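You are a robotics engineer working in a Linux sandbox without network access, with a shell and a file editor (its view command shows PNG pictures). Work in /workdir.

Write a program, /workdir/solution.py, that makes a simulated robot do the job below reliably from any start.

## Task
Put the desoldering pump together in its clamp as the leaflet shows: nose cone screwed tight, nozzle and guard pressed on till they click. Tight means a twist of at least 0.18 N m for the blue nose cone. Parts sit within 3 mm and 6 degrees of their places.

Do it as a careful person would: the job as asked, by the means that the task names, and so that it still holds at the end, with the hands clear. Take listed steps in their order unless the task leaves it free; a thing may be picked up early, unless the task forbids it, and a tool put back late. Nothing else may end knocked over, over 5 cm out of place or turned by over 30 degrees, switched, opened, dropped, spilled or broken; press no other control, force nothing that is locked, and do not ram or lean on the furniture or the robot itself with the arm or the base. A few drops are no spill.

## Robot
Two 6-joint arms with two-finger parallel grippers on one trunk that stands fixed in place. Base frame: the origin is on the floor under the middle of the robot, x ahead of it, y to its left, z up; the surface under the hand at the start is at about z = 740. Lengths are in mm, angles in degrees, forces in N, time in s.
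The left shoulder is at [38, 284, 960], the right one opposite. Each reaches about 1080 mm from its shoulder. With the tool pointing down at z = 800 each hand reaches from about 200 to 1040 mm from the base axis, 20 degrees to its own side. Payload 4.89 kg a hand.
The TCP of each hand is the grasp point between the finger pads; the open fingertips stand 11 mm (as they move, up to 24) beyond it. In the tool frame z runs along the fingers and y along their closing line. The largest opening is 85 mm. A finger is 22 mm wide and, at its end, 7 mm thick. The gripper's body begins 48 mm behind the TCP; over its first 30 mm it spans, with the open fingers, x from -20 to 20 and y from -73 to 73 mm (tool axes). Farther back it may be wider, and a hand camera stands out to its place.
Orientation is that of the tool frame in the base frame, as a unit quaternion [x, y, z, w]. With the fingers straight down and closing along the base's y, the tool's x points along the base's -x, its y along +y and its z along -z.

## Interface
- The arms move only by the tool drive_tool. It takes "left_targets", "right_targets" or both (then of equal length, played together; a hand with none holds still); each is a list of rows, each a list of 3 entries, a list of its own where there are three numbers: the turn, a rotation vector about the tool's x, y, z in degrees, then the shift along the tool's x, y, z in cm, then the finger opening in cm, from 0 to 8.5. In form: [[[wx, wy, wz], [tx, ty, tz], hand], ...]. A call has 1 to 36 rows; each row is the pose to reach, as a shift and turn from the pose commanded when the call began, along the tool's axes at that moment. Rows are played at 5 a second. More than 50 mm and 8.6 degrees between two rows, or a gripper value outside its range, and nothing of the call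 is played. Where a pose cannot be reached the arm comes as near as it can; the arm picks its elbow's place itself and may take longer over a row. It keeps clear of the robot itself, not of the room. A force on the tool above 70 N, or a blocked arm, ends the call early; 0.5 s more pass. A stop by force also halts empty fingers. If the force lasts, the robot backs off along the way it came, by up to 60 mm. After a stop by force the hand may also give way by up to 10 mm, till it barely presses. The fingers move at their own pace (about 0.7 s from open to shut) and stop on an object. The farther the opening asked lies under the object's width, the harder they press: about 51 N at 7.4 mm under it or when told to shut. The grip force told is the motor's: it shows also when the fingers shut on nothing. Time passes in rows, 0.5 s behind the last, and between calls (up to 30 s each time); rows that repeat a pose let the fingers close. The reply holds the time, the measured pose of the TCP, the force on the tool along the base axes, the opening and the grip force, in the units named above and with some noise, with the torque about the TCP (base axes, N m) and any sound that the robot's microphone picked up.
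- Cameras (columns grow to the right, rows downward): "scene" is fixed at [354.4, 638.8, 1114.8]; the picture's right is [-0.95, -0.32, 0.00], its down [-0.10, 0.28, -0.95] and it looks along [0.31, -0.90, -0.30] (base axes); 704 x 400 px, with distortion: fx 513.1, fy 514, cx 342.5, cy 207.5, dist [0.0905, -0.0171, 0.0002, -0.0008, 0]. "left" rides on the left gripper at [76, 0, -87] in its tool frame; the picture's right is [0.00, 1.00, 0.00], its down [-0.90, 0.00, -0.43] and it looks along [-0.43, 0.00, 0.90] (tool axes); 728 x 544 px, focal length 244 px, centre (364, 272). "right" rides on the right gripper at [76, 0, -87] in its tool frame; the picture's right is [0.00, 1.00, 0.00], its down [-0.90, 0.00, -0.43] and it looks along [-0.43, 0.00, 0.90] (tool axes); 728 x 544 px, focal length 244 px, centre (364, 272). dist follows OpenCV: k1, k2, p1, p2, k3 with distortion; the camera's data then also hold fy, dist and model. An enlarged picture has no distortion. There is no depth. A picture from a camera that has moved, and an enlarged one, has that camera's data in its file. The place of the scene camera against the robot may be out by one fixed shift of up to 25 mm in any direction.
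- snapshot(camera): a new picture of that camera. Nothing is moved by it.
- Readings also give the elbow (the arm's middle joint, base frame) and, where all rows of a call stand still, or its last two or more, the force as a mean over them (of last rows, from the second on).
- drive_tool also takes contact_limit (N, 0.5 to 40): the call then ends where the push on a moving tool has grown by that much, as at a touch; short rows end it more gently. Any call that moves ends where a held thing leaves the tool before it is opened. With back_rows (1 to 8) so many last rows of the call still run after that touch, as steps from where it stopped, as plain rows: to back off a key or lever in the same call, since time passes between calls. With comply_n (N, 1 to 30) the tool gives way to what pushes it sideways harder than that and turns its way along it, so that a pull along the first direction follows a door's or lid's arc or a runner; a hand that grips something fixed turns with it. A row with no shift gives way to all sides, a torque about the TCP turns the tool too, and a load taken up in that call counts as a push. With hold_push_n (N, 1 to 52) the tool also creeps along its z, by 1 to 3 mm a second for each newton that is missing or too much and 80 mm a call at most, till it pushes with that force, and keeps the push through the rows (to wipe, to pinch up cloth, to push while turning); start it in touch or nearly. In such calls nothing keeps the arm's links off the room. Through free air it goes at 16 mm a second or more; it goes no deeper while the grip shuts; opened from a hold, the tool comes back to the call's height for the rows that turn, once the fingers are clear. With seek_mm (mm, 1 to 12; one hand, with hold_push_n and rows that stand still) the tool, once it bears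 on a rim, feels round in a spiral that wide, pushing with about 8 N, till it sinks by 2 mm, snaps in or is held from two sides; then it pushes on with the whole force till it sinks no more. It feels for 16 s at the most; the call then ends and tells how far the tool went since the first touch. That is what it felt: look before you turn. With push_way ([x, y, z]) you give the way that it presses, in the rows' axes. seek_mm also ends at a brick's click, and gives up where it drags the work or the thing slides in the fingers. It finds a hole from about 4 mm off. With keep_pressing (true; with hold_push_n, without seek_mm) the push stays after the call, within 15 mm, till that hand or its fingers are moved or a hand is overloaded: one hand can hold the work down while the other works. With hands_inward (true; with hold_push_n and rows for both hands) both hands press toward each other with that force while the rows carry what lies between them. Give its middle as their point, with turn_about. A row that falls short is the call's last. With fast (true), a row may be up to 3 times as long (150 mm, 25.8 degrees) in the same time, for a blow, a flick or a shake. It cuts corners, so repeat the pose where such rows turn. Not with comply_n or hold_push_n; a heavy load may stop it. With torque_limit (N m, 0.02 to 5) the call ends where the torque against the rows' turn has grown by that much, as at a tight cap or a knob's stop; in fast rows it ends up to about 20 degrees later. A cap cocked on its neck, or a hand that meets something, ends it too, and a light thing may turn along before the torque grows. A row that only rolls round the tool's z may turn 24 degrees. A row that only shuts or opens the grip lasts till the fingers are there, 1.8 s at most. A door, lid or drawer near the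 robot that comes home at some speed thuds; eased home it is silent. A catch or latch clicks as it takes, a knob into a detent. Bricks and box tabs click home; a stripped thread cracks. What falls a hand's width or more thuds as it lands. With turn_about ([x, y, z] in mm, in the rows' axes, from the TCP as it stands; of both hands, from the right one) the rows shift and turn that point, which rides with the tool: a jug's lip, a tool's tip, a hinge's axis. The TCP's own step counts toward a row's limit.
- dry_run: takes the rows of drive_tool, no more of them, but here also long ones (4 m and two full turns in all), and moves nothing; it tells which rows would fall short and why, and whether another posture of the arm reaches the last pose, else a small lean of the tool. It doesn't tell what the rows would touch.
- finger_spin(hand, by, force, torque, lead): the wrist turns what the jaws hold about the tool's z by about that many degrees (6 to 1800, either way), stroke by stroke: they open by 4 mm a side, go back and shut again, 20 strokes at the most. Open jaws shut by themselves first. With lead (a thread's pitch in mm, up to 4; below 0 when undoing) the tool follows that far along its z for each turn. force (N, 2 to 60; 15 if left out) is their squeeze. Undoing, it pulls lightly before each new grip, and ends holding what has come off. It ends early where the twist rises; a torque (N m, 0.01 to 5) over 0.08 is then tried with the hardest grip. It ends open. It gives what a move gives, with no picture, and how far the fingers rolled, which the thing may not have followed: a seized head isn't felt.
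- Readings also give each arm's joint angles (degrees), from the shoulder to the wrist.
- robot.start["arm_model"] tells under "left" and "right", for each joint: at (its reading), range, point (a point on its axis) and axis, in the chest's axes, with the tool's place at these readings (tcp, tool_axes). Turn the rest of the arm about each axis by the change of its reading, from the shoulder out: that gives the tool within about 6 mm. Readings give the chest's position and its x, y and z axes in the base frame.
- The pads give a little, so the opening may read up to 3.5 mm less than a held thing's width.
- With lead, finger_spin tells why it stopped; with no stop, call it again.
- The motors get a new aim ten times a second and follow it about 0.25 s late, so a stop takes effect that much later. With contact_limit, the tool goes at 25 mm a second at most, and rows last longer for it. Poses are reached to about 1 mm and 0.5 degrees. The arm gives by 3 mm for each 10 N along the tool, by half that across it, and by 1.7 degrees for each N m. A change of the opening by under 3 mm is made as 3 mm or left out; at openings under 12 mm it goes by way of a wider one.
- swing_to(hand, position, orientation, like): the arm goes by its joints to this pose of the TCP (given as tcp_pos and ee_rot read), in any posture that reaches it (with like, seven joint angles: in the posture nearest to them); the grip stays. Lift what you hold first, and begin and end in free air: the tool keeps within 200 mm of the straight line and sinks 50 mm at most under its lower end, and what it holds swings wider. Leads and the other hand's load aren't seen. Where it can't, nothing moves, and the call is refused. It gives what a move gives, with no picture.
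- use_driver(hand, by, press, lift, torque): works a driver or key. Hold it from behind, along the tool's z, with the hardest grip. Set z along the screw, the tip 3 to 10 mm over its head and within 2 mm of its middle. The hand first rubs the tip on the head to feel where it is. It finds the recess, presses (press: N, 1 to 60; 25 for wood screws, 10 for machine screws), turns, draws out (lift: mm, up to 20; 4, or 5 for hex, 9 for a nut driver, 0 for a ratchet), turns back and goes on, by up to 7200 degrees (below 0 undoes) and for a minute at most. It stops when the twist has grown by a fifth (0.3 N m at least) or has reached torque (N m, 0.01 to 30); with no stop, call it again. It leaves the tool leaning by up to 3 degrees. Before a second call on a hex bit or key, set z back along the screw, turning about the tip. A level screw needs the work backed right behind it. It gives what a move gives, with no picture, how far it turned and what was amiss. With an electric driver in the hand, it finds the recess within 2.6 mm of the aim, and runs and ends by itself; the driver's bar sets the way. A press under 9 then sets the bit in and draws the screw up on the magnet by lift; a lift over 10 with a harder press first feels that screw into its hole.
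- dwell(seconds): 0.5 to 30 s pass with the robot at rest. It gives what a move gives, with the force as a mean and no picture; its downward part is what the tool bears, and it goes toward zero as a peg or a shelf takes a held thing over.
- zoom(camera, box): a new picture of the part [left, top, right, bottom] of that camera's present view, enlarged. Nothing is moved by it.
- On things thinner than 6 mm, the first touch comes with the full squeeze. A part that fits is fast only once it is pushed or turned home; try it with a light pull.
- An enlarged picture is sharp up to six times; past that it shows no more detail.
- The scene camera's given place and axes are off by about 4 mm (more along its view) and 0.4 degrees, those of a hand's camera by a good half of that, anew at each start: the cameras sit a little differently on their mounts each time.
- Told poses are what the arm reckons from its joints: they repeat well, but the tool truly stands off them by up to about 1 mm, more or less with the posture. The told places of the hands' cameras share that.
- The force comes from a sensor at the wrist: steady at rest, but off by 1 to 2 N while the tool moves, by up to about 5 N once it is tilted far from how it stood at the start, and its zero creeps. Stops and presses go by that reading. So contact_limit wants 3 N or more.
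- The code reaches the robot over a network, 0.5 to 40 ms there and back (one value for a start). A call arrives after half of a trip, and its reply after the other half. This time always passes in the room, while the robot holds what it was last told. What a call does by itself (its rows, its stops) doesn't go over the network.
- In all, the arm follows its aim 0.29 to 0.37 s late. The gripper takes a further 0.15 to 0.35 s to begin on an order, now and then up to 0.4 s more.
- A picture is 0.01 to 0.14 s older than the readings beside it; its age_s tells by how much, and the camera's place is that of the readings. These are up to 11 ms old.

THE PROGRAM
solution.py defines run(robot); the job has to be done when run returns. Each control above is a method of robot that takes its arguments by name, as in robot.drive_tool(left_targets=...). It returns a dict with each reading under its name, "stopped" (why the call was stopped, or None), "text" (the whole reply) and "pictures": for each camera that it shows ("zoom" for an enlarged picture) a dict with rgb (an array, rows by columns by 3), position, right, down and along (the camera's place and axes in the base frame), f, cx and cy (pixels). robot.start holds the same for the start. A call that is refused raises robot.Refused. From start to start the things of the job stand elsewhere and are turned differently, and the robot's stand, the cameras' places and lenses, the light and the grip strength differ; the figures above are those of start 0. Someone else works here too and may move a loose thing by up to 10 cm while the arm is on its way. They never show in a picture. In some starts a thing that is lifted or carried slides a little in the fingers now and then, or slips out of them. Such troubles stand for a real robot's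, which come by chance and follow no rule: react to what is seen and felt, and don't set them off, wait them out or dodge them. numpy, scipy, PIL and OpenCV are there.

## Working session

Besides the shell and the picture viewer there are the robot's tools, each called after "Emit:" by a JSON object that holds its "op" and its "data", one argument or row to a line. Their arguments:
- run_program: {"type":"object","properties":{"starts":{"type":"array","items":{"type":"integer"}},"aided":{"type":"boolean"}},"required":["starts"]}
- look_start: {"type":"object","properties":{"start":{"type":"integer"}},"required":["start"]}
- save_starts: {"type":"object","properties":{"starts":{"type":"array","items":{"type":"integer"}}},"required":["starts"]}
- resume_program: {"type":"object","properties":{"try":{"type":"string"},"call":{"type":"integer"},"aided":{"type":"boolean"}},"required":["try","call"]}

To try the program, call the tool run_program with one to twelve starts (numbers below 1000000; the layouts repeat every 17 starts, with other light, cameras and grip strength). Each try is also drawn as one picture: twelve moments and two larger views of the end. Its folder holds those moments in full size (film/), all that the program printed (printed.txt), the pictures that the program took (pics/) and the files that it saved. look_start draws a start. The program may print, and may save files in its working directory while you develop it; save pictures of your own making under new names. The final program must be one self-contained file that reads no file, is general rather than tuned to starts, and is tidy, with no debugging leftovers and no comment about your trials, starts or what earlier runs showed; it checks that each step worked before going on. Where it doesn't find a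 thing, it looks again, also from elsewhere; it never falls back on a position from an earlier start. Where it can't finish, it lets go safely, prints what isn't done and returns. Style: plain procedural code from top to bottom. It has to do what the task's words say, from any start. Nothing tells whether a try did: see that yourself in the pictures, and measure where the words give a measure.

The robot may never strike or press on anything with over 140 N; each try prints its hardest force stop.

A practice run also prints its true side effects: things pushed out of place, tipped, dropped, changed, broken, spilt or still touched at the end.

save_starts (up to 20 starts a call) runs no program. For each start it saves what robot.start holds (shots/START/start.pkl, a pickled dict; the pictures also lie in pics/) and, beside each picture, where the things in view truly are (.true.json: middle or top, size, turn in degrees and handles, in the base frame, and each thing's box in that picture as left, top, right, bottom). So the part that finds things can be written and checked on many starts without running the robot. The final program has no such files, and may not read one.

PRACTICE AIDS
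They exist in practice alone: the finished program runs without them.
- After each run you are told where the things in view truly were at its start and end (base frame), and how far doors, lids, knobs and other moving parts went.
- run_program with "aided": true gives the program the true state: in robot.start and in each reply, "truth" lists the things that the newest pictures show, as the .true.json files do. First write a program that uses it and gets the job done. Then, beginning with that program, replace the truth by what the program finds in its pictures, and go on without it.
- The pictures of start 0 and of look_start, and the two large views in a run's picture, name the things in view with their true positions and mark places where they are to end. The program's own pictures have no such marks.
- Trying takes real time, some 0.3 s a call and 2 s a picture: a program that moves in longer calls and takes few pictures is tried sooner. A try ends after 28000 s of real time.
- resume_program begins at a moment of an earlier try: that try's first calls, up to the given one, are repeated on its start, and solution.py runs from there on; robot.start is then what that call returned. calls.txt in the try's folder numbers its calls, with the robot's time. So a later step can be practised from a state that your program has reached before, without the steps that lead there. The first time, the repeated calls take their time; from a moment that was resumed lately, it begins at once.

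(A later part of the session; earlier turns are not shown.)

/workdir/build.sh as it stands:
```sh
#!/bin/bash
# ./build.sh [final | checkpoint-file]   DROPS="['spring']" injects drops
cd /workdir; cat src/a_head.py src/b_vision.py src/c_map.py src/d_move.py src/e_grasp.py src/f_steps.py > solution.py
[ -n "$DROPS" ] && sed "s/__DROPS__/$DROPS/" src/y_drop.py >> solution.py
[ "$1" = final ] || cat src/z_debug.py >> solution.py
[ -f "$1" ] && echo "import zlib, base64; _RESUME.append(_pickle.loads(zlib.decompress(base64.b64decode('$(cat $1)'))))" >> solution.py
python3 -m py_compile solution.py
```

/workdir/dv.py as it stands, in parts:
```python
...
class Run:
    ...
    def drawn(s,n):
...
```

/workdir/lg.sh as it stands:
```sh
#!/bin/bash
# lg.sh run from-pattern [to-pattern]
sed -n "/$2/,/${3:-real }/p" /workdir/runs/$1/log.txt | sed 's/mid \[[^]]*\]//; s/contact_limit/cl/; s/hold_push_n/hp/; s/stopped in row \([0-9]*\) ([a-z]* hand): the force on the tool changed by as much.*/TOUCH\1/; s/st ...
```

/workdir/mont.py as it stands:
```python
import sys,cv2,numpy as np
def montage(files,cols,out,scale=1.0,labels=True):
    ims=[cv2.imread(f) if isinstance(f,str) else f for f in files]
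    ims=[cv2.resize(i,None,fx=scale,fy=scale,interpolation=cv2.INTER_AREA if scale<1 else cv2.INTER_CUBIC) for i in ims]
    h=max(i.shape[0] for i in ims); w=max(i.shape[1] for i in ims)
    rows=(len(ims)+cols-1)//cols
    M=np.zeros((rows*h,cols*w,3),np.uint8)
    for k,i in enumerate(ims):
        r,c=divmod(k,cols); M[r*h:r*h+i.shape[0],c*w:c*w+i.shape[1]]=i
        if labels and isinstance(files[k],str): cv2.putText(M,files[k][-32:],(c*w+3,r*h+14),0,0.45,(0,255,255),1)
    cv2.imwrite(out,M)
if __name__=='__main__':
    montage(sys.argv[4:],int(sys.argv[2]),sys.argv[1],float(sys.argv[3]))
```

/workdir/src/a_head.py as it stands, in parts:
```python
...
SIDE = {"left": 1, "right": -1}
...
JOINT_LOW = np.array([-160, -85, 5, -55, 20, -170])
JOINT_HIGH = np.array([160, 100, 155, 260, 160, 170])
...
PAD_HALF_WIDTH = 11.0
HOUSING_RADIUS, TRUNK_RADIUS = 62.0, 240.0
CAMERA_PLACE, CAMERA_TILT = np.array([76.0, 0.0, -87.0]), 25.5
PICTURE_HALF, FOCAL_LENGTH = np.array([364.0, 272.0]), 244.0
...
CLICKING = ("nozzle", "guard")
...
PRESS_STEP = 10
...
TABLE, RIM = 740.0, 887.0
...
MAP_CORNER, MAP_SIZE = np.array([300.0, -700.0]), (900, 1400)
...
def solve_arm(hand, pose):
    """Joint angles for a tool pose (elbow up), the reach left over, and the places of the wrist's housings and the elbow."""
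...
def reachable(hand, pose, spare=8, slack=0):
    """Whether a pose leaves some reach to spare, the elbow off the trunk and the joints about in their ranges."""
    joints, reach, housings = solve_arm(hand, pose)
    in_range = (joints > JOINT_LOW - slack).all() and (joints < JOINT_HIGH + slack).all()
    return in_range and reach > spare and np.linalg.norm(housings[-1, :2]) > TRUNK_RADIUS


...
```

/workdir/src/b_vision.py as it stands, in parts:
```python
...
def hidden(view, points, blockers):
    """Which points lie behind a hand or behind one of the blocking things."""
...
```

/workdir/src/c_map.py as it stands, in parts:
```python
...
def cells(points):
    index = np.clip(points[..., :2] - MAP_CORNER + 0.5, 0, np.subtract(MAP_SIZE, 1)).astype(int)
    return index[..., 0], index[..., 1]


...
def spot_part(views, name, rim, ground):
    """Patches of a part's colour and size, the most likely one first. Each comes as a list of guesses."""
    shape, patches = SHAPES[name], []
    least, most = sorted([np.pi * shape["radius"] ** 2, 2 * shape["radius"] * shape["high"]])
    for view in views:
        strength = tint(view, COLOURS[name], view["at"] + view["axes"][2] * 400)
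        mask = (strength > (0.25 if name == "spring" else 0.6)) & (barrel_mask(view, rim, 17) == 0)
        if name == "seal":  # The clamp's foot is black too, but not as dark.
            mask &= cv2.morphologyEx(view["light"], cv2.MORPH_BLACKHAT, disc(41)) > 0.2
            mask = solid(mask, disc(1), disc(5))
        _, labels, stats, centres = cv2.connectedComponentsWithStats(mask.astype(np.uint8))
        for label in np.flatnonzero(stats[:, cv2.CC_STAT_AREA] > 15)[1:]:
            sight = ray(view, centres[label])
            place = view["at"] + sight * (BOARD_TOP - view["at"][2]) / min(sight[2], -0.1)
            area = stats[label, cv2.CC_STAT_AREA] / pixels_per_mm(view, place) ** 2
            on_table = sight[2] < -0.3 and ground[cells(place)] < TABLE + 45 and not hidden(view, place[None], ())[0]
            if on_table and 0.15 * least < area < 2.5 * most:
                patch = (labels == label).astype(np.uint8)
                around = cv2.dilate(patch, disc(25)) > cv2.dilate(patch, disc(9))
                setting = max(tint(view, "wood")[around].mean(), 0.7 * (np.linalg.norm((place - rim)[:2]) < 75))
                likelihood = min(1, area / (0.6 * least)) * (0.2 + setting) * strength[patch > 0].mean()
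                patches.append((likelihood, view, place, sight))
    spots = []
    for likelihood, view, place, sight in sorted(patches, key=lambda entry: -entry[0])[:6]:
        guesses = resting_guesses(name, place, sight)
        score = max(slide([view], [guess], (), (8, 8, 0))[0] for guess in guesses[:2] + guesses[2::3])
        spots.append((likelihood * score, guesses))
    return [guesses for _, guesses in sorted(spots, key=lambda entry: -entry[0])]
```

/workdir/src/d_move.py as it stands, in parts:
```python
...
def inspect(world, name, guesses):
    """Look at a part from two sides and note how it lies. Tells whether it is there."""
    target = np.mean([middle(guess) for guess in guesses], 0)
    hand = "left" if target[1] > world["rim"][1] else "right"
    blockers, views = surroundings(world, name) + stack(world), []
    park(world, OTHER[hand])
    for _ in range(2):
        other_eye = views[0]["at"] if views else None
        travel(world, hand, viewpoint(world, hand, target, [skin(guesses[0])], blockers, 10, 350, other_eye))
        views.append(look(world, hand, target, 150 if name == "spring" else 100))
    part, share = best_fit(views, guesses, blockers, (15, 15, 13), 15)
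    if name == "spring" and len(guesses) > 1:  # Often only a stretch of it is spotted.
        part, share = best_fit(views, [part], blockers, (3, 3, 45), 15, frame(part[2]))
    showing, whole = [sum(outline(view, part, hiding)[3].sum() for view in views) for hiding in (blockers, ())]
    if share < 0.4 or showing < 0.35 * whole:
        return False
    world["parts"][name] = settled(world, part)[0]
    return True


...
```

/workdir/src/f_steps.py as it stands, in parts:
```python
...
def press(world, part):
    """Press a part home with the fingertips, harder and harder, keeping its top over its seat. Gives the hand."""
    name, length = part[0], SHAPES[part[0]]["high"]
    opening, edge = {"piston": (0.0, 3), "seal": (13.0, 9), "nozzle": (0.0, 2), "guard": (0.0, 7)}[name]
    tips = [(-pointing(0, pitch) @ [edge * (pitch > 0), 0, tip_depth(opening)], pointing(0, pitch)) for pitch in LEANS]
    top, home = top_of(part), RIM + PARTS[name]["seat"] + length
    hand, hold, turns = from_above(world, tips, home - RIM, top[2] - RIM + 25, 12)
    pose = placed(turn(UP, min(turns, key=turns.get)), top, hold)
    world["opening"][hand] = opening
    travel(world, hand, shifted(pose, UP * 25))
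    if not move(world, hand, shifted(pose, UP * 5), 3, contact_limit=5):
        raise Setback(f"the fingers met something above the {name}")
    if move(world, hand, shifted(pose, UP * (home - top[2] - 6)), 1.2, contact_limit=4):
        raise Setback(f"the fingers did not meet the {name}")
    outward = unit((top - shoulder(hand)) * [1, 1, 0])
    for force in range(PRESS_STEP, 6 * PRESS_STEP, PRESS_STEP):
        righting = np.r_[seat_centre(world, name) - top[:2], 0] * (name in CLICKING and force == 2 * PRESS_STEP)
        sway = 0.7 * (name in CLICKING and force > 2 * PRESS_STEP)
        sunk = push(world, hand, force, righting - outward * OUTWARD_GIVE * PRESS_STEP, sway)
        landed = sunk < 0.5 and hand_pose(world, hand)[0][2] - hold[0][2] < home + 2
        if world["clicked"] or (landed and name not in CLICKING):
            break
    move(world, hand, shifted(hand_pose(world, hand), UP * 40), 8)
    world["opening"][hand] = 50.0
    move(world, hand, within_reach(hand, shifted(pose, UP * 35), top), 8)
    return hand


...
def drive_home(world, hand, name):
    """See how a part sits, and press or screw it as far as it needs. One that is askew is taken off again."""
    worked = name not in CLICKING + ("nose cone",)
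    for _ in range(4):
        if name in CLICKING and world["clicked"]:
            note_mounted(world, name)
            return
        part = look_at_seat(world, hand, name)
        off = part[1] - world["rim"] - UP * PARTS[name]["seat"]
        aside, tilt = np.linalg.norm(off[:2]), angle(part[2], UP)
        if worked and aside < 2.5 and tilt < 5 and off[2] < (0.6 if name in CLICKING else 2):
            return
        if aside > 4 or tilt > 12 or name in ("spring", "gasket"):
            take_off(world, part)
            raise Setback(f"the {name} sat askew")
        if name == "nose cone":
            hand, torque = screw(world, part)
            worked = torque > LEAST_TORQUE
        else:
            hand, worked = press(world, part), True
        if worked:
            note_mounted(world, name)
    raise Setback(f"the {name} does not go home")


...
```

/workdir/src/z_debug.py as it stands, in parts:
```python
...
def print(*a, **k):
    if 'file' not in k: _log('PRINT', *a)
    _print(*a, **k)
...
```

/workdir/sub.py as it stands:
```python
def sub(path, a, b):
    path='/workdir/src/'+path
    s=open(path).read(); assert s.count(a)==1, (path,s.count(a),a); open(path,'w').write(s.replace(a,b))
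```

```bash
cd /workdir && cp -r src src_025 && python3 - <<'E'
from sub import sub
sub('a_head.py','HOUSING_RADIUS, TRUNK_RADIUS = 62.0, 240.0\n','HOUSING_RADIUS, TRUNK_RADIUS, ELBOW_SPREAD = 62.0, 240.0, 500.0\n')
sub('a_head.py','''    """Whether a pose leaves some reach to spare, the elbow off the trunk and the joints about in their ranges."""
    joints, reach, housings = solve_arm(hand, pose)
    in_range = (joints > JOINT_LOW - slack).all() and (joints < JOINT_HIGH + slack).all()
    return in_range and reach > spare and np.linalg.norm(housings[-1, :2]) > TRUNK_RADIUS
''','''    """Whether a pose leaves some reach to spare, the joints about in their ranges and the elbow off trunk and walls."""
    joints, reach, (*_, elbow) = solve_arm(hand, pose)
    in_range = (joints > JOINT_LOW - slack).all() and (joints < JOINT_HIGH + slack).all()
    return in_range and reach > spare and np.linalg.norm(elbow[:2]) > TRUNK_RADIUS and abs(elbow[1]) < ELBOW_SPREAD
''')
sub('c_map.py','''            on_table = sight[2] < -0.3 and ground[cells(place)] < TABLE + 45 and not hidden(view, place[None], ())[0]
            if on_table and 0.15 * least < area < 2.5 * most:
''','''            on_table = sight[2] < -0.3 and place[0] > MAP_CORNER[0] and ground[cells(place)] < TABLE + 45
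            if on_table and 0.15 * least < area < 2.5 * most and not hidden(view, place[None], ())[0]:
''')
sub('d_move.py','if share < 0.4 or showing < 0.35 * whole:','if share < (0.3 if name == "spring" else 0.4) or showing < 0.35 * whole:')
sub('f_steps.py','sway = 0.7 * (name in CLICKING and force > 2 * PRESS_STEP)','sway = (force - 12) / 25 * (name in CLICKING and force > 2 * PRESS_STEP)')
sub('f_steps.py','''    """See how a part sits, and press or screw it as far as it needs. One that is askew is taken off again."""
    worked = name not in CLICKING + ("nose cone",)
    for _ in range(4):
''','''    """See how a part sits, and press or screw it as far as it needs. One that is askew or stuck is taken off again."""
    worked = name not in CLICKING + ("nose cone",)
    for efforts in range(4):
''')
sub('f_steps.py','''        if aside > 4 or tilt > 12 or name in ("spring", "gasket"):
''','''        if aside > 4 or tilt > 12 or name in ("spring", "gasket") or (efforts == 2 and off[2] > 6):
''')
E
cat > t27.py <<'E'
# elbow spread over all recorded picture poses
from dv import *
import glob
for d in sorted(glob.glob('runs/02[35]_*')):
    r=Run(d[5:]); m={h:0 for h in SIDE}
    for p,w,f,hs in r.raw:
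        for h,(pos,R,op) in zip(SIDE,hs): m[h]=max(m[h],abs(solve_arm(h,(pos,R))[2][-1,1]))
    print(d, r.world['rim'][:2].round(), {k:int(v) for k,v in m.items()})
E
python3 t27.py
```

```text
runs/023_start68 [633. -41.] {'left': 426, 'right': 431}
runs/023_start71 [582. -28.] {'left': 422, 'right': 426}
runs/023_start72 [633. -99.] {'left': 439, 'right': 445}
runs/023_start76 [676. -88.] {'left': 433, 'right': 445}
runs/023_start77 [625.  98.] {'left': 443, 'right': 440}
runs/023_start78 [730. -19.] {'left': 421, 'right': 428}
runs/023_start79 [818. -31.] {'left': 420, 'right': 434}
runs/023_start80 [640. -72.] {'left': 433, 'right': 438}
runs/023_start81 [846. -21.] {'left': 419, 'right': 433}
runs/023_start82 [801. -18.] {'left': 419, 'right': 434}
runs/023_start83 [764. -19.] {'left': 420, 'right': 433}
runs/023_start84 [ 694. -140.] {'left': 432, 'right': 463}
runs/025_start85 [634. -42.] {'left': 426, 'right': 431}
runs/025_start86 [631. -16.] {'left': 423, 'right': 425}
runs/025_start87 [646.  46.] {'left': 432, 'right': 429}
runs/025_start88 [663. -14.] {'left': 419, 'right': 425}
runs/025_start89 [634. -99.] {'left': 439, 'right': 445}
runs/025_start90 [649.  64.] {'left': 437, 'right': 431}
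runs/025_start91 [812.  48.] {'left': 440, 'right': 421}
runs/025_start92 [611.  -6.] {'left': 423, 'right': 431}
runs/025_start93 [676. -88.] {'left': 433, 'right': 445}
runs/025_start94 [626.  98.] {'left': 448, 'right': 440}
runs/025_start95 [730. -19.] {'left': 421, 'right': 428}
runs/025_start96 [818. -31.] {'left': 420, 'right': 434}
```

```bash
cd /workdir && sed -i 's/62.0, 240.0, 500.0/62.0, 240.0, 485.0/' src/a_head.py && DROPS="list(PARTS)" ./build.sh && grep -c DROPS solution.py
```

```text
4
```

Emit:
{"op": "run_program", "data": {
  "starts": [85,86,88,89,91,92,93,97,98,99,100,101]
}}

```text
start 85: the program ran to its end; ended at 820 s after 399 calls; force stops 0; side effects: none; picture: runs/026_start85/film.png
truly, at the start (base frame, mm): clamped pump barrel middle [634.0, -42.0, 813.0], turned 70.0 degrees; long steel spring middle [664.0, 172.0, 796.0], turned -101.0 degrees; orange piston middle [651.0, 103.0, 775.0], turned -101.0 degrees; black piston seal middle [603.0, 184.0, 762.0], turned -101.0 degrees; red fibre gasket middle [590.0, 115.0, 760.0], turned -101.0 degrees; blue nose cone middle [664.0, -181.0, 772.0], turned -33.0 degrees; white nozzle middle [644.0, -279.0, 756.0], turned -169.0 degrees; yellow nozzle guard middle [615.0, -232.0, 759.0], turned 86.0 degrees; nozzle rest middle [624.0, -233.0, 751.0], turned -80.0 degrees; piston rest middle [628.0, 143.0, 755.0], turned -101.0 degrees; blue work t-shirt middle [752.0, 356.0, 783.0], its own corners (two of the hem, then the upper outer ends) [[870.0, 288.0, 742.0], [759.0, 358.0, 741.0], [783.0, 487.0, 741.0], [761.0, 244.0, 741.0]], the middle of its top edge [635.0, 389.0, 743.0], 14% lying open; desoldering pump leaflet middle [861.0, -41.0, 873.0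], turned -96.0 degrees
truly, at the end (base frame, mm): clamped pump barrel middle [634.0, -42.0, 813.0], turned 70.0 degrees; long steel spring middle [635.0, -42.0, 827.0], turned 38.0 degrees; orange piston middle [634.0, -42.0, 878.0], turned -86.0 degrees; black piston seal middle [634.0, -42.0, 889.0], turned 122.0 degrees; red fibre gasket middle [634.0, -42.0, 877.0], turned -44.0 degrees; blue nose cone middle [699.0, -56.0, 758.0], turned 172.0 degrees; white nozzle middle [644.0, -279.0, 756.0], turned -169.0 degrees; yellow nozzle guard middle [615.0, -232.0, 759.0], turned 86.0 degrees; nozzle rest middle [624.0, -233.0, 751.0], turned -80.0 degrees; piston rest middle [628.0, 144.0, 755.0], turned -101.0 degrees; blue work t-shirt middle [752.0, 356.0, 783.0], its own corners (two of the hem, then the upper outer ends) [[870.0, 288.0, 742.0], [759.0, 358.0, 741.0], [783.0, 487.0, 741.0], [761.0, 244.0, 741.0]], the middle of its top edge [635.0, 389.0, 743.0], 14% lying open
spring: injected drop
spring: the spring is not where it was
spring: the fingers did not get hold of the spring
piston: injected drop
piston: the fingers did not get hold of the piston
seal: injected drop
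gasket: injected drop
nose cone: injected drop
nose cone: there is no room to take hold of the nose cone
nose cone: there is no room to take hold of the nose cone
nose cone: there is no room to take hold of the nose cone
nose cone: there is no room to take hold of the nose cone
nose cone: there is no room to take hold of the nose cone
nose cone: there is no room to take hold of the nose cone
nose cone: there is no room to take hold of the nose cone
Not fitted: nose cone, nozzle, guard

start 86: the program ran to its end; ended at 599 s after 290 calls; force stops 0; side effects: none; picture: runs/026_start86/film.png
truly, at the start (base frame, mm): clamped pump barrel middle [631.0, -16.0, 813.0], turned -98.0 degrees; long steel spring middle [697.0, 215.0, 796.0], turned -97.0 degrees; orange piston middle [689.0, 146.0, 775.0], turned -97.0 degrees; black piston seal middle [636.0, 223.0, 762.0], turned -97.0 degrees; red fibre gasket middle [627.0, 153.0, 760.0], turned -97.0 degrees; blue nose cone middle [706.0, -200.0, 772.0], turned 74.0 degrees; white nozzle middle [654.0, -153.0, 756.0], turned -22.0 degrees; yellow nozzle guard middle [631.0, -216.0, 763.0], turned -92.0 degrees; nozzle rest middle [664.0, -183.0, 751.0], turned -92.0 degrees; piston rest middle [663.0, 184.0, 755.0], turned -97.0 degrees; desoldering pump leaflet middle [893.0, -9.0, 873.0], turned -79.0 degrees
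truly, at the end (base frame, mm): clamped pump barrel middle [631.0, -16.0, 813.0], turned -98.0 degrees; long steel spring middle [631.0, -15.0, 826.0], turned -124.0 degrees; orange piston middle [631.0, -16.0, 878.0], turned -137.0 degrees; black piston seal middle [661.0, 160.0, 762.0], turned -76.0 degrees; red fibre gasket middle [634.0, 152.0, 760.0], turned -97.0 degrees; blue nose cone middle [706.0, -200.0, 772.0], turned 74.0 degrees; white nozzle middle [654.0, -153.0, 756.0], turned -22.0 degrees; yellow nozzle guard middle [631.0, -216.0, 763.0], turned -92.0 degrees; piston rest middle [663.0, 184.0, 755.0], turned -97.0 degrees; nozzle rest middle [664.0, -183.0, 751.0], turned -92.0 degrees
spring: injected drop
spring: the spring did not go in
spring: the spring did not go in
spring: the spring did not go in
piston: injected drop
seal: injected drop
seal: there is no room to take hold of the seal
seal: there is no room to take hold of the seal
seal: there is no room to take hold of the seal
seal: there is no room to take hold of the seal
seal: there is no room to take hold of the seal
seal: there is no room to take hold of the seal
seal: there is no room to take hold of the seal
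Not fitted: seal, gasket, nose cone, nozzle, guard

start 88: the program ran to its end; ended at 512 s after 248 calls; force stops 0; side effects: none; picture: runs/026_start88/film.png
truly, at the start (base frame, mm): clamped pump barrel middle [662.0, -14.0, 813.0], turned 127.0 degrees; long steel spring middle [700.0, 226.0, 796.0], turned -85.0 degrees; orange piston middle [706.0, 156.0, 775.0], turned -85.0 degrees; black piston seal middle [638.0, 221.0, 762.0], turned -85.0 degrees; red fibre gasket middle [644.0, 151.0, 760.0], turned -85.0 degrees; blue nose cone middle [724.0, -206.0, 772.0], turned -88.0 degrees; white nozzle middle [663.0, -174.0, 769.0], turned -88.0 degrees; yellow nozzle guard middle [731.0, -162.0, 759.0], turned -84.0 degrees; nozzle rest middle [696.0, -207.0, 751.0], turned -88.0 degrees; piston rest middle [673.0, 188.0, 755.0], turned -85.0 degrees; blue work t-shirt middle [790.0, 405.0, 783.0], its own corners (two of the hem, then the upper outer ends) [[911.0, 342.0, 742.0], [797.0, 407.0, 741.0], [815.0, 537.0, 741.0], [805.0, 293.0, 741.0]], the middle of its top edge [672.0, 432.0, 743.0], 14% lying open; desoldering pump leaflet middle [914.0, 32.0, 873.0], turned -94.0 degrees
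truly, at the end (base frame, mm): clamped pump barrel middle [662.0, -14.0, 813.0], turned 127.0 degrees; long steel spring middle [663.0, -15.0, 827.0], turned -106.0 degrees; orange piston middle [662.0, -14.0, 878.0], turned -105.0 degrees; black piston seal middle [705.0, 207.0, 762.0], turned 65.0 degrees; red fibre gasket middle [644.0, 151.0, 760.0], turned -85.0 degrees; blue nose cone middle [724.0, -206.0, 772.0], turned -88.0 degrees; white nozzle middle [663.0, -174.0, 769.0], turned -88.0 degrees; yellow nozzle guard middle [731.0, -162.0, 759.0], turned -84.0 degrees; piston rest middle [673.0, 188.0, 755.0], turned -85.0 degrees; nozzle rest middle [696.0, -207.0, 751.0], turned -88.0 degrees
spring: injected drop
spring: the spring slipped out of the fingers
spring: the spring is not on the barrel
piston: injected drop
seal: injected drop
seal: there is no room to take hold of the seal
seal: there is no room to take hold of the seal
seal: there is no room to take hold of the seal
seal: there is no room to take hold of the seal
seal: there is no room to take hold of the seal
seal: there is no room to take hold of the seal
seal: there is no room to take hold of the seal
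Not fitted: seal, gasket, nose cone, nozzle, guard

start 89: the program ran to its end; ended at 561 s after 272 calls; force stops 0; side effects: none; picture: runs/026_start89/film.png
truly, at the start (base frame, mm): clamped pump barrel middle [633.0, -99.0, 813.0], turned -97.0 degrees; long steel spring middle [745.0, 129.0, 796.0], turned -94.0 degrees; orange piston middle [740.0, 59.0, 775.0], turned -94.0 degrees; black piston seal middle [683.0, 133.0, 762.0], turned -94.0 degrees; red fibre gasket middle [678.0, 63.0, 760.0], turned -94.0 degrees; blue nose cone middle [672.0, -312.0, 772.0], turned 81.0 degrees; white nozzle middle [638.0, -247.0, 769.0], turned -104.0 degrees; yellow nozzle guard middle [621.0, -315.0, 763.0], turned -104.0 degrees; nozzle rest middle [660.0, -289.0, 751.0], turned -104.0 degrees; piston rest middle [713.0, 96.0, 755.0], turned -94.0 degrees; desoldering pump leaflet middle [942.0, -114.0, 873.0], turned -100.0 degrees
truly, at the end (base frame, mm): clamped pump barrel middle [719.0, -143.0, 813.0], turned -91.0 degrees; long steel spring middle [719.0, -144.0, 826.0], turned -116.0 degrees; orange piston middle [720.0, -144.0, 878.0], turned -157.0 degrees; black piston seal middle [712.0, 80.0, 754.0], turned -99.0 degrees; red fibre gasket middle [678.0, 63.0, 760.0], turned -94.0 degrees; blue nose cone middle [672.0, -312.0, 772.0], turned 81.0 degrees; white nozzle middle [638.0, -247.0, 769.0], turned -104.0 degrees; yellow nozzle guard middle [621.0, -315.0, 763.0], turned -104.0 degrees; nozzle rest middle [660.0, -289.0, 751.0], turned -104.0 degrees; piston rest middle [713.0, 96.0, 755.0], turned -94.0 degrees
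left: the barrel is not where it was
spring: injected drop
piston: injected drop
piston: the left hand was stopped on its way: stopped in row 6 (left hand): the held thing left the tool; the commanded pose is now the measured one
seal: injected drop
seal: there is no room to take hold of the seal
seal: there is no room to take hold of the seal
seal: there is no room to take hold of the seal
seal: there is no room to take hold of the seal
seal: there is no room to take hold of the seal
seal: there is no room to take hold of the seal
seal: there is no room to take hold of the seal
Not fitted: seal, gasket, nose cone, nozzle, guard

start 91: the program ran to its end; ended at 1111 s after 525 calls; force stops 0; side effects: none; picture: runs/026_start91/film.png
truly, at the start (base frame, mm): clamped pump barrel middle [812.0, 49.0, 813.0], turned -6.0 degrees; long steel spring middle [778.0, 262.0, 796.0], turned -77.0 degrees; orange piston middle [794.0, 194.0, 775.0], turned -77.0 degrees; black piston seal middle [718.0, 248.0, 762.0], turned -77.0 degrees; red fibre gasket middle [733.0, 180.0, 760.0], turned -77.0 degrees; blue nose cone middle [881.0, -148.0, 772.0], turned -94.0 degrees; white nozzle middle [803.0, -184.0, 756.0], turned -18.0 degrees; yellow nozzle guard middle [825.0, -146.0, 759.0], turned 19.0 degrees; piston rest middle [757.0, 221.0, 755.0], turned -77.0 degrees; nozzle rest middle [853.0, -147.0, 751.0], turned -94.0 degrees
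truly, at the end (base frame, mm): clamped pump barrel middle [729.0, 2.0, 813.0], turned -6.0 degrees; long steel spring middle [729.0, 3.0, 826.0], turned 169.0 degrees; orange piston middle [729.0, 2.0, 878.0], turned -129.0 degrees; black piston seal middle [729.0, 3.0, 889.0], turned 165.0 degrees; red fibre gasket middle [729.0, 2.0, 877.0], turned -42.0 degrees; blue nose cone middle [729.0, 2.0, 901.0], turned -101.0 degrees; white nozzle middle [729.0, 2.0, 930.0], turned 74.0 degrees; yellow nozzle guard middle [728.0, 2.0, 937.0], turned 174.0 degrees; piston rest middle [757.0, 221.0, 755.0], turned -77.0 degrees
left: the barrel is not where it was
spring: injected drop
piston: injected drop
seal: injected drop
gasket: injected drop
nose cone: injected drop
nozzle: injected drop
guard: injected drop
The pump is together.

start 92: the program ran to its end; ended at 1121 s after 511 calls; force stops 0; side effects: none; picture: runs/026_start92/film.png
truly, at the start (base frame, mm): clamped pump barrel middle [610.0, -6.0, 813.0], turned 156.0 degrees; long steel spring middle [657.0, 218.0, 796.0], turned -97.0 degrees; orange piston middle [648.0, 149.0, 775.0], turned -97.0 degrees; black piston seal middle [596.0, 226.0, 762.0], turned -97.0 degrees; red fibre gasket middle [587.0, 157.0, 760.0], turned -97.0 degrees; blue nose cone middle [641.0, -230.0, 772.0], turned -112.0 degrees; white nozzle middle [583.0, -143.0, 756.0], turned -31.0 degrees; yellow nozzle guard middle [588.0, -230.0, 763.0], turned -95.0 degrees; blue work t-shirt middle [762.0, 399.0, 783.0], its own corners (two of the hem, then the upper outer ends) [[879.0, 328.0, 742.0], [769.0, 401.0, 741.0], [796.0, 529.0, 741.0], [769.0, 287.0, 741.0]], the middle of its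 top edge [646.0, 434.0, 743.0], 14% lying open; nozzle rest middle [623.0, -198.0, 751.0], turned -95.0 degrees; piston rest middle [623.0, 187.0, 755.0], turned -97.0 degrees; desoldering pump leaflet middle [858.0, -65.0, 873.0], turned -88.0 degrees
truly, at the end (base frame, mm): clamped pump barrel middle [610.0, -6.0, 813.0], turned 156.0 degrees; long steel spring middle [610.0, -6.0, 826.0], turned -148.0 degrees; orange piston middle [610.0, -6.0, 878.0], turned -137.0 degrees; black piston seal middle [610.0, -6.0, 889.0], turned 175.0 degrees; red fibre gasket middle [610.0, -6.0, 877.0], turned 138.0 degrees; blue nose cone middle [610.0, -6.0, 901.0], turned -93.0 degrees; white nozzle middle [610.0, -6.0, 930.0], turned -99.0 degrees; yellow nozzle guard middle [610.0, -6.0, 937.0], turned -61.0 degrees; piston rest middle [623.0, 187.0, 755.0], turned -97.0 degrees; nozzle rest middle [623.0, -198.0, 751.0], turned -95.0 degrees
spring: injected drop
piston: injected drop
seal: injected drop
gasket: injected drop
nose cone: injected drop
nozzle: injected drop
guard: injected drop
guard: the guard is not where it was
The pump is together.

start 93: the program ran to its end; ended at 1206 s after 540 calls; force stops 0; side effects: none; picture: runs/026_start93/film.png
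truly, at the start (base frame, mm): clamped pump barrel middle [676.0, -88.0, 813.0], turned -95.0 degrees; long steel spring middle [746.0, 153.0, 796.0], turned -86.0 degrees; orange piston middle [722.0, 147.0, 762.0], turned 28.0 degrees; black piston seal middle [684.0, 148.0, 762.0], turned -86.0 degrees; red fibre gasket middle [689.0, 78.0, 760.0], turned -86.0 degrees; blue nose cone middle [718.0, -283.0, 772.0], turned -32.0 degrees; white nozzle middle [694.0, -240.0, 769.0], turned -133.0 degrees; yellow nozzle guard middle [646.0, -290.0, 763.0], turned -133.0 degrees; nozzle rest middle [693.0, -287.0, 751.0], turned -133.0 degrees; piston rest middle [719.0, 115.0, 755.0], turned -86.0 degrees
truly, at the end (base frame, mm): clamped pump barrel middle [675.0, -89.0, 813.0], turned -95.0 degrees; long steel spring middle [676.0, -90.0, 826.0], turned 87.0 degrees; orange piston middle [676.0, -89.0, 878.0], turned 154.0 degrees; black piston seal middle [676.0, -89.0, 889.0], turned -79.0 degrees; red fibre gasket middle [676.0, -89.0, 877.0], turned 159.0 degrees; blue nose cone middle [675.0, -89.0, 901.0], turned -5.0 degrees; white nozzle middle [676.0, -89.0, 930.0], turned -26.0 degrees; yellow nozzle guard middle [676.0, -89.0, 937.0], turned -74.0 degrees; nozzle rest middle [693.0, -287.0, 751.0], turned -133.0 degrees; piston rest middle [719.0, 115.0, 755.0], turned -86.0 degrees
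spring: injected drop
spring: the fingers did not get hold of the spring
piston: injected drop
seal: injected drop
gasket: injected drop
nose cone: injected drop
nozzle: injected drop
guard: injected drop
The pump is together.

start 97: the program ran to its end; ended at 1312 s after 593 calls; force stops 0; side effects: none; picture: runs/026_start97/film.png
truly, at the start (base frame, mm): clamped pump barrel middle [641.0, -72.0, 813.0], turned -155.0 degrees; long steel spring middle [743.0, 152.0, 796.0], turned -101.0 degrees; orange piston middle [730.0, 84.0, 775.0], turned -101.0 degrees; black piston seal middle [682.0, 164.0, 762.0], turned -101.0 degrees; red fibre gasket middle [669.0, 95.0, 760.0], turned -101.0 degrees; blue nose cone middle [656.0, -238.0, 772.0], turned 10.0 degrees; white nozzle middle [612.0, -235.0, 756.0], turned 49.0 degrees; yellow nozzle guard middle [661.0, -287.0, 759.0], turned 124.0 degrees; nozzle rest middle [629.0, -246.0, 751.0], turned -94.0 degrees; desoldering pump leaflet middle [910.0, -106.0, 873.0], turned -113.0 degrees; piston rest middle [707.0, 124.0, 755.0], turned -101.0 degrees
truly, at the end (base frame, mm): clamped pump barrel middle [641.0, -71.0, 813.0], turned -155.0 degrees; long steel spring middle [641.0, -71.0, 826.0], turned 175.0 degrees; orange piston middle [641.0, -71.0, 878.0], turned -118.0 degrees; black piston seal middle [641.0, -72.0, 890.0], turned -172.0 degrees; red fibre gasket middle [641.0, -71.0, 877.0], turned -129.0 degrees; blue nose cone middle [641.0, -71.0, 901.0], turned 59.0 degrees; white nozzle middle [641.0, -71.0, 930.0], turned 143.0 degrees; yellow nozzle guard middle [641.0, -71.0, 937.0], turned -9.0 degrees; nozzle rest middle [629.0, -246.0, 751.0],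 turned -94.0 degrees; piston rest middle [707.0, 124.0, 755.0], turned -101.0 degrees
spring: injected drop
spring: the spring does not come to lie well
piston: injected drop
seal: injected drop
gasket: injected drop
nose cone: injected drop
nozzle: injected drop
guard: injected drop
The pump is together.

start 98: the program ran to its end; ended at 1234 s after 576 calls; force stops 0; side effects: none; picture: runs/026_start98/film.png
truly, at the start (base frame, mm): clamped pump barrel middle [846.0, -21.0, 813.0], turned 42.0 degrees; long steel spring middle [917.0, 200.0, 796.0], turned -95.0 degrees; orange piston middle [922.0, 162.0, 773.0], turned -11.0 degrees; black piston seal middle [855.0, 205.0, 762.0], turned -95.0 degrees; red fibre gasket middle [849.0, 135.0, 760.0], turned -95.0 degrees; blue nose cone middle [914.0, -179.0, 772.0], turned -165.0 degrees; white nozzle middle [835.0, -164.0, 756.0], turned -58.0 degrees; yellow nozzle guard middle [827.0, -221.0, 759.0], turned -8.0 degrees
truly, at the end (base frame, mm): clamped pump barrel middle [767.0, -16.0, 813.0], turned 61.0 degrees; long steel spring middle [766.0, -17.0, 826.0], turned -112.0 degrees; orange piston middle [767.0, -17.0, 878.0], turned -39.0 degrees; black piston seal middle [767.0, -16.0, 889.0], turned -158.0 degrees; red fibre gasket middle [767.0, -16.0, 877.0], turned 176.0 degrees; blue nose cone middle [767.0, -16.0, 901.0], turned -49.0 degrees; white nozzle middle [767.0, -16.0, 930.0], turned 44.0 degrees; yellow nozzle guard middle [767.0, -16.0, 937.0], turned -101.0 degrees
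left: the barrel is not where it was
spring: injected drop
piston: injected drop
seal: there is no room to take hold of the seal
seal: injected drop
gasket: injected drop
nose cone: injected drop
nozzle: injected drop
guard: injected drop
The pump is together.

start 99: the program ran to its end; ended at 822 s after 405 calls; force stops 0; side effects: none; picture: runs/026_start99/film.png
truly, at the start (base frame, mm): clamped pump barrel middle [801.0, -18.0, 813.0], turned -155.0 degrees; long steel spring middle [809.0, 188.0, 796.0], turned -79.0 degrees; orange piston middle [856.0, 35.0, 752.0], turned 24.0 degrees; black piston seal middle [748.0, 177.0, 762.0], turned -79.0 degrees; red fibre gasket middle [762.0, 108.0, 760.0], turned -79.0 degrees; blue nose cone middle [878.0, -222.0, 772.0], turned -110.0 degrees; white nozzle middle [836.0, -130.0, 756.0], turned 15.0 degrees; yellow nozzle guard middle [826.0, -192.0, 759.0], turned -127.0 degrees; nozzle rest middle [860.0, -188.0, 751.0], turned -88.0 degrees; piston rest middle [786.0, 148.0, 755.0], turned -79.0 degrees
truly, at the end (base frame, mm): clamped pump barrel middle [801.0, -18.0, 813.0], turned -155.0 degrees; long steel spring middle [801.0, -19.0, 827.0], turned -84.0 degrees; orange piston middle [691.0, 53.0, 763.0], turned -38.0 degrees; black piston seal middle [748.0, 177.0, 762.0], turned -79.0 degrees; red fibre gasket middle [762.0, 108.0, 760.0], turned -79.0 degrees; blue nose cone middle [878.0, -222.0, 772.0], turned -110.0 degrees; white nozzle middle [836.0, -130.0, 756.0], turned 15.0 degrees; yellow nozzle guard middle [826.0, -192.0, 759.0], turned -127.0 degrees
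spring: injected drop
piston: injected drop
piston: the piston is not to be found
piston: the piston is not to be found
piston: the piston is not to be found
piston: the piston is not to be found
piston: the piston is not to be found
piston: the piston is not to be found
piston: the piston is not to be found
Not fitted: piston, seal, gasket, nose cone, nozzle, guard

start 100: the program ran to its end; ended at 1027 s after 486 calls; force stops 0; side effects: none; picture: runs/026_start100/film.png
truly, at the start (base frame, mm): clamped pump barrel middle [764.0, -19.0, 813.0], turned 25.0 degrees; long steel spring middle [745.0, 230.0, 796.0], turned -81.0 degrees; orange piston middle [756.0, 161.0, 775.0], turned -81.0 degrees; black piston seal middle [684.0, 220.0, 762.0], turned -81.0 degrees; red fibre gasket middle [695.0, 151.0, 760.0], turned -81.0 degrees; blue nose cone middle [827.0, -225.0, 772.0], turned -59.0 degrees; white nozzle middle [757.0, -160.0, 769.0], turned -73.0 degrees; yellow nozzle guard middle [778.0, -227.0, 763.0], turned -73.0 degrees; nozzle rest middle [798.0, -184.0, 751.0], turned -73.0 degrees; piston rest middle [721.0, 191.0, 755.0], turned -81.0 degrees; blue work t-shirt middle [824.0, 421.0, 783.0], its own corners (two of the hem, then the upper outer ends) [[950.0, 371.0, 742.0], [830.0, 424.0, 741.0], [836.0, 555.0, 741.0], [849.0, 312.0, 741.0]], the middle of its top edge [704.0, 437.0, 743.0], 14% lying open
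truly, at the end (base frame, mm): clamped pump barrel middle [764.0, -19.0, 813.0], turned 25.0 degrees; long steel spring middle [764.0, -19.0, 826.0], turned 86.0 degrees; orange piston middle [764.0, -19.0, 878.0], turned 69.0 degrees; black piston seal middle [764.0, -19.0, 889.0], turned -72.0 degrees; red fibre gasket middle [764.0, -19.0, 877.0], turned -34.0 degrees; blue nose cone middle [764.0, -19.0, 901.0], turned -45.0 degrees; white nozzle middle [764.0, -19.0, 930.0], turned -40.0 degrees; yellow nozzle guard middle [764.0, -19.0, 937.0], turned -41.0 degrees; piston rest middle [721.0, 191.0, 755.0], turned -81.0 degrees
spring: injected drop
piston: injected drop
seal: injected drop
gasket: injected drop
nose cone: injected drop
nozzle: injected drop
guard: injected drop
The pump is together.

start 101: the program ran to its end; ended at 1076 s after 486 calls; force stops 0; side effects: none; picture: runs/026_start101/film.png
truly, at the start (base frame, mm): clamped pump barrel middle [694.0, -140.0, 813.0], turned 2.0 degrees; long steel spring middle [833.0, 88.0, 796.0], turned -101.0 degrees; orange piston middle [820.0, 19.0, 775.0], turned -101.0 degrees; black piston seal middle [773.0, 100.0, 762.0], turned -101.0 degrees; red fibre gasket middle [759.0, 32.0, 760.0], turned -101.0 degrees; blue nose cone middle [725.0, -250.0, 772.0], turned -137.0 degrees; white nozzle middle [672.0, -338.0, 756.0], turned 16.0 degrees; yellow nozzle guard middle [669.0, -294.0, 759.0], turned -23.0 degrees; nozzle rest middle [706.0, -298.0, 751.0], turned -101.0 degrees; piston rest middle [797.0, 60.0, 755.0], turned -101.0 degrees; blue work t-shirt middle [943.0, 255.0, 783.0], its own corners (two of the hem, then the upper outer ends) [[1046.0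, 166.0, 742.0], [950.0, 256.0, 741.0], [998.0, 378.0, 741.0], [931.0, 143.0, 741.0]], the middle of its top edge [834.0, 309.0, 743.0], 14% lying open; desoldering pump leaflet middle [951.0, -206.0, 873.0], turned -95.0 degrees
truly, at the end (base frame, mm): clamped pump barrel middle [695.0, -139.0, 813.0], turned 2.0 degrees; long steel spring middle [695.0, -140.0, 826.0], turned -121.0 degrees; orange piston middle [695.0, -139.0, 878.0], turned -107.0 degrees; black piston seal middle [695.0, -139.0, 889.0], turned 119.0 degrees; red fibre gasket middle [695.0, -139.0, 877.0], turned -79.0 degrees; blue nose cone middle [695.0, -139.0, 901.0], turned -78.0 degrees; white nozzle middle [694.0, -139.0, 930.0], turned 178.0 degrees; yellow nozzle guard middle [694.0, -139.0, 937.0], turned 134.0 degrees; nozzle rest middle [706.0, -298.0, 751.0], turned -101.0 degrees
spring: injected drop
piston: injected drop
seal: injected drop
gasket: injected drop
nose cone: injected drop
nozzle: injected drop
guard: injected drop
The pump is together.
```

```bash
cd /workdir && for x in "85 nose.cone" "86 seal" "88 seal" "89 seal" "99 piston"; do set -- $x; echo "== $x"; W=190 ./lg.sh 026_start$1 "DROPPED $2" | head -14; done
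```

```text
== 85 nose.cone
 747.8 DROPPED nose cone from [ 661.1 -152.9 896.9]
 749.5 drive r 3 [660.7, -152.9, 926.0] off [-0.2 0.3 0.1] F [-0.1, -0.5, -0.7] Tz -0.02 op 33.3 0.1 {} 
 749.5 PRINT nose cone: injected drop
 751.1 drive r 3 [660.6, -152.9, 926.0] off [-0.2 0.2 0.1] F [0.1, -0.7, -0.9] Tz -0.03 op 43.2 0.1 {} 
 757.9 survey rim [633.8 -41.6 887. ] boards [(0, array([626.5, 146. ]), 259), (1, array([ 623.5, -233.5]), -80)] known ['nozzle', 'guard']
 757.9 inspect nose cone [38]
 769.9 fit [118, 119] <nose cone [711. -40.6 769.8] tilt 120.4 hd -126> sup 0.80 moved 
 769.9 pick_up nose cone
 769.9 plan_grasp grasp(left cost 7.6 fit False at [715.2 -38.7 781.5] lean 19 pitch -135 hold [ 8.9 0. -9.6] open 41)
 783.0 fit [120] <nose cone [710.1 -40.1 768.2] tilt 117.6 hd -124> sup 0.70 moved [-0.9 0.5 -1. ]
 783.0 PRINT nose cone: there is no room to take hold of the nose cone
 790.0 survey rim [633.8 -41.6 887. ] boards [(0, array([626.5, 146. ]), 259), (1, array([ 623.5, -233.5]), -80)] known ['nozzle', 'guard', 'nose cone']
 790.0 pick_up nose cone
 790.0 PRINT nose cone: there is no room to take hold of the nose cone
== 86 seal
 537.6 DROPPED seal from [645.1 166.4 874.2]
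 539.3 drive l 3 [645.7, 166.2, 895.2] off [-0.4 0.1 -0.1] F [-0.5, 0.4, -0.5] Tz 0.01 op 19.6 0.0 {} 
 539.3 PRINT seal: injected drop
 541.0 drive l 3 [645.7, 166.2, 895.2] off [-0.3 0.1 -0.1] F [-0.6, 0.4, -0.3] Tz 0.0 op 29.6 0.1 {} 
 547.6 survey rim [630.4 -15.8 887. ] boards [(0, array([662., 181.]), 263), (1, array([ 662.5, -183. ]), 268)] known ['gasket', 'nose cone', 'nozzle', 'guard']
 547.6 inspect seal [37]
 559.3 fit [88, 89] <seal [656.6 159. 761.4] tilt 90.8 hd 16> sup 0.50 moved 
 559.3 pick_up seal
 559.3 PRINT seal: there is no room to take hold of the seal
 568.1 survey rim [630.4 -15.8 887. ] boards [(0, array([662., 181.]), 263), (1, array([ 662.5, -183. ]), 268)] known ['gasket', 'nose cone', 'nozzle', 'guard', 'seal']
 568.1 pick_up seal
 568.1 PRINT seal: there is no room to take hold of the seal
 572.7 survey rim [630.4 -15.8 887. ] boards [(0, array([662., 181.]), 263), (1, array([ 662.5, -183. ]), 268)] known ['gasket', 'nose cone', 'nozzle', 'guard', 'seal']
 572.7 pick_up seal
== 88 seal
 447.8 DROPPED seal from [666.8 108.9 891. ]
 449.3 drive l 3 [667.1, 108.8, 911.8] off [0. 0.4 0.2] F [0.0, 0.0, 0.2] Tz 0.0 op 19.6 0.0 {} 
 449.3 PRINT seal: injected drop
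 451.0 drive l 3 [667.1, 108.8, 911.8] off [0. 0.3 0.1] F [-0.2, 0.2, 0.1] Tz 0.0 op 29.6 0.0 {} 
 457.9 survey rim [662.8 -14. 887. ] boards [(0, array([673.5, 189.5]), -85), (1, array([ 696. , -207.5]), -88)] known ['gasket', 'nose cone', 'nozzle', 'guard']
 457.9 inspect seal [37]
 469.6 fit [76, 77] <seal [701.2 208.9 760.7] tilt 90.2 hd -25> sup 0.61 moved 
 469.6 pick_up seal
 469.6 PRINT seal: there is no room to take hold of the seal
 479.9 survey rim [662.8 -14. 887. ] boards [(0, array([673.5, 189.5]), -85), (1, array([ 696. , -207.5]), -88)] known ['gasket', 'nose cone', 'nozzle', 'guard', 'seal']
 479.9 pick_up seal
 479.9 PRINT seal: there is no room to take hold of the seal
 484.8 survey rim [662.8 -14. 887. ] boards [(0, array([673.5, 189.5]), -85), (1, array([ 696. , -207.5]), -88)] known ['gasket', 'nose cone', 'nozzle', 'guard', 'seal']
 484.8 pick_up seal
== 89 seal
 480.1 DROPPED seal from [711.6 79.8 873.7]
 481.8 drive l 3 [711.9, 79.8, 895.0] off [-0.1 0.1 -0. ] F [0.3, 0.5, 0.1] Tz -0.01 op 19.5 0.0 {} 
 481.8 PRINT seal: injected drop
 483.6 drive l 3 [711.9, 79.8, 895.0] off [-0.1 0. -0. ] F [0.8, 0.5, 0.1] Tz 0.0 op 30.4 0.2 {} 
 490.8 survey rim [ 719.7 -143.2 887. ] boards [(0, array([709.5, 94.5]), 266), (1, array([ 660., -290.]), 256)] known ['gasket', 'nose cone', 'guard', 'nozzle']
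 490.8 inspect seal [37]
 503.2 fit [84, 85] <seal [711.9 80.1 749.5] tilt 1.4 hd -149> sup 0.55 moved 
 503.2 pick_up seal
 503.2 PRINT seal: there is no room to take hold of the seal
 515.6 survey rim [ 719.7 -143.2 887. ] boards [(0, array([709.5, 94.5]), 266), (1, array([ 660., -290.]), 256)] known ['gasket', 'nose cone', 'guard', 'nozzle', 'seal']
 515.6 pick_up seal
 515.6 PRINT seal: there is no room to take hold of the seal
 522.6 survey rim [ 719.7 -143.2 887. ] boards [(0, array([709.5, 94.5]), 266), (1, array([ 660., -290.]), 256)] known ['gasket', 'nose cone', 'guard', 'nozzle', 'seal']
 522.6 pick_up seal
== 99 piston
 355.6 DROPPED piston from [669.2 67.3 990.4]
 357.2 drive l 3 [712.1, 41.1, 1008.2] off [-0.3 0.3 0.2] F [0.6, 0.2, -0.9] Tz -0.01 op 5.1 0.0 {} 
 357.2 PRINT piston: injected drop
 358.9 drive l 3 [712.1, 41.1, 1008.2] off [-0.2 0.2 0.1] F [0.6, 0.2, -0.8] Tz -0.01 op 15.4 0.1 {} 
 366.2 survey rim [800.9 -17.1 887. ] boards [(0, array([786.5, 147. ]), -79), (1, array([ 859.5, -186. ]), -88)] known ['seal', 'gasket', 'nose cone', 'nozzle', 'guard']
 366.2 inspect piston [56]
 379.9 fit [63, 64] <piston [691.3 53.6 740.1] tilt 1.4 hd -149> sup 0.36 moved 
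 379.9 inspect piston [56]
 393.8 fit [65, 66] <piston [827.1 130.7 761.6] tilt 89.3 hd -130> sup 0.06 moved 
 424.7 PRINT piston: the piston is not to be found
 430.6 survey rim [800.9 -17.1 887. ] boards [(0, array([786.5, 147. ]), -79), (1, array([ 859.5, -186. ]), -88)] known ['seal', 'gasket', 'nose cone', 'nozzle', 'guard']
 430.6 inspect piston [56]
 444.2 fit [79, 80] <piston [690.9 53.9 739.3] tilt 1.4 hd -144> sup 0.37 moved 
 444.2 inspect piston [56]
```

```bash
cd /workdir && cat > t28.py <<'E'
from dv import *
ims=[]
for d,ns in (('85',(118,120)),('86',(88,89)),('88',(76,77)),('89',(84,85)),('99',(63,64))):
    r=Run('026_start'+d); ims+=[r.drawn(n) for n in ns]
montage(ims,4,'/workdir/v/m.png',0.55)
E
python3 t28.py
```

```text
(no output)
```

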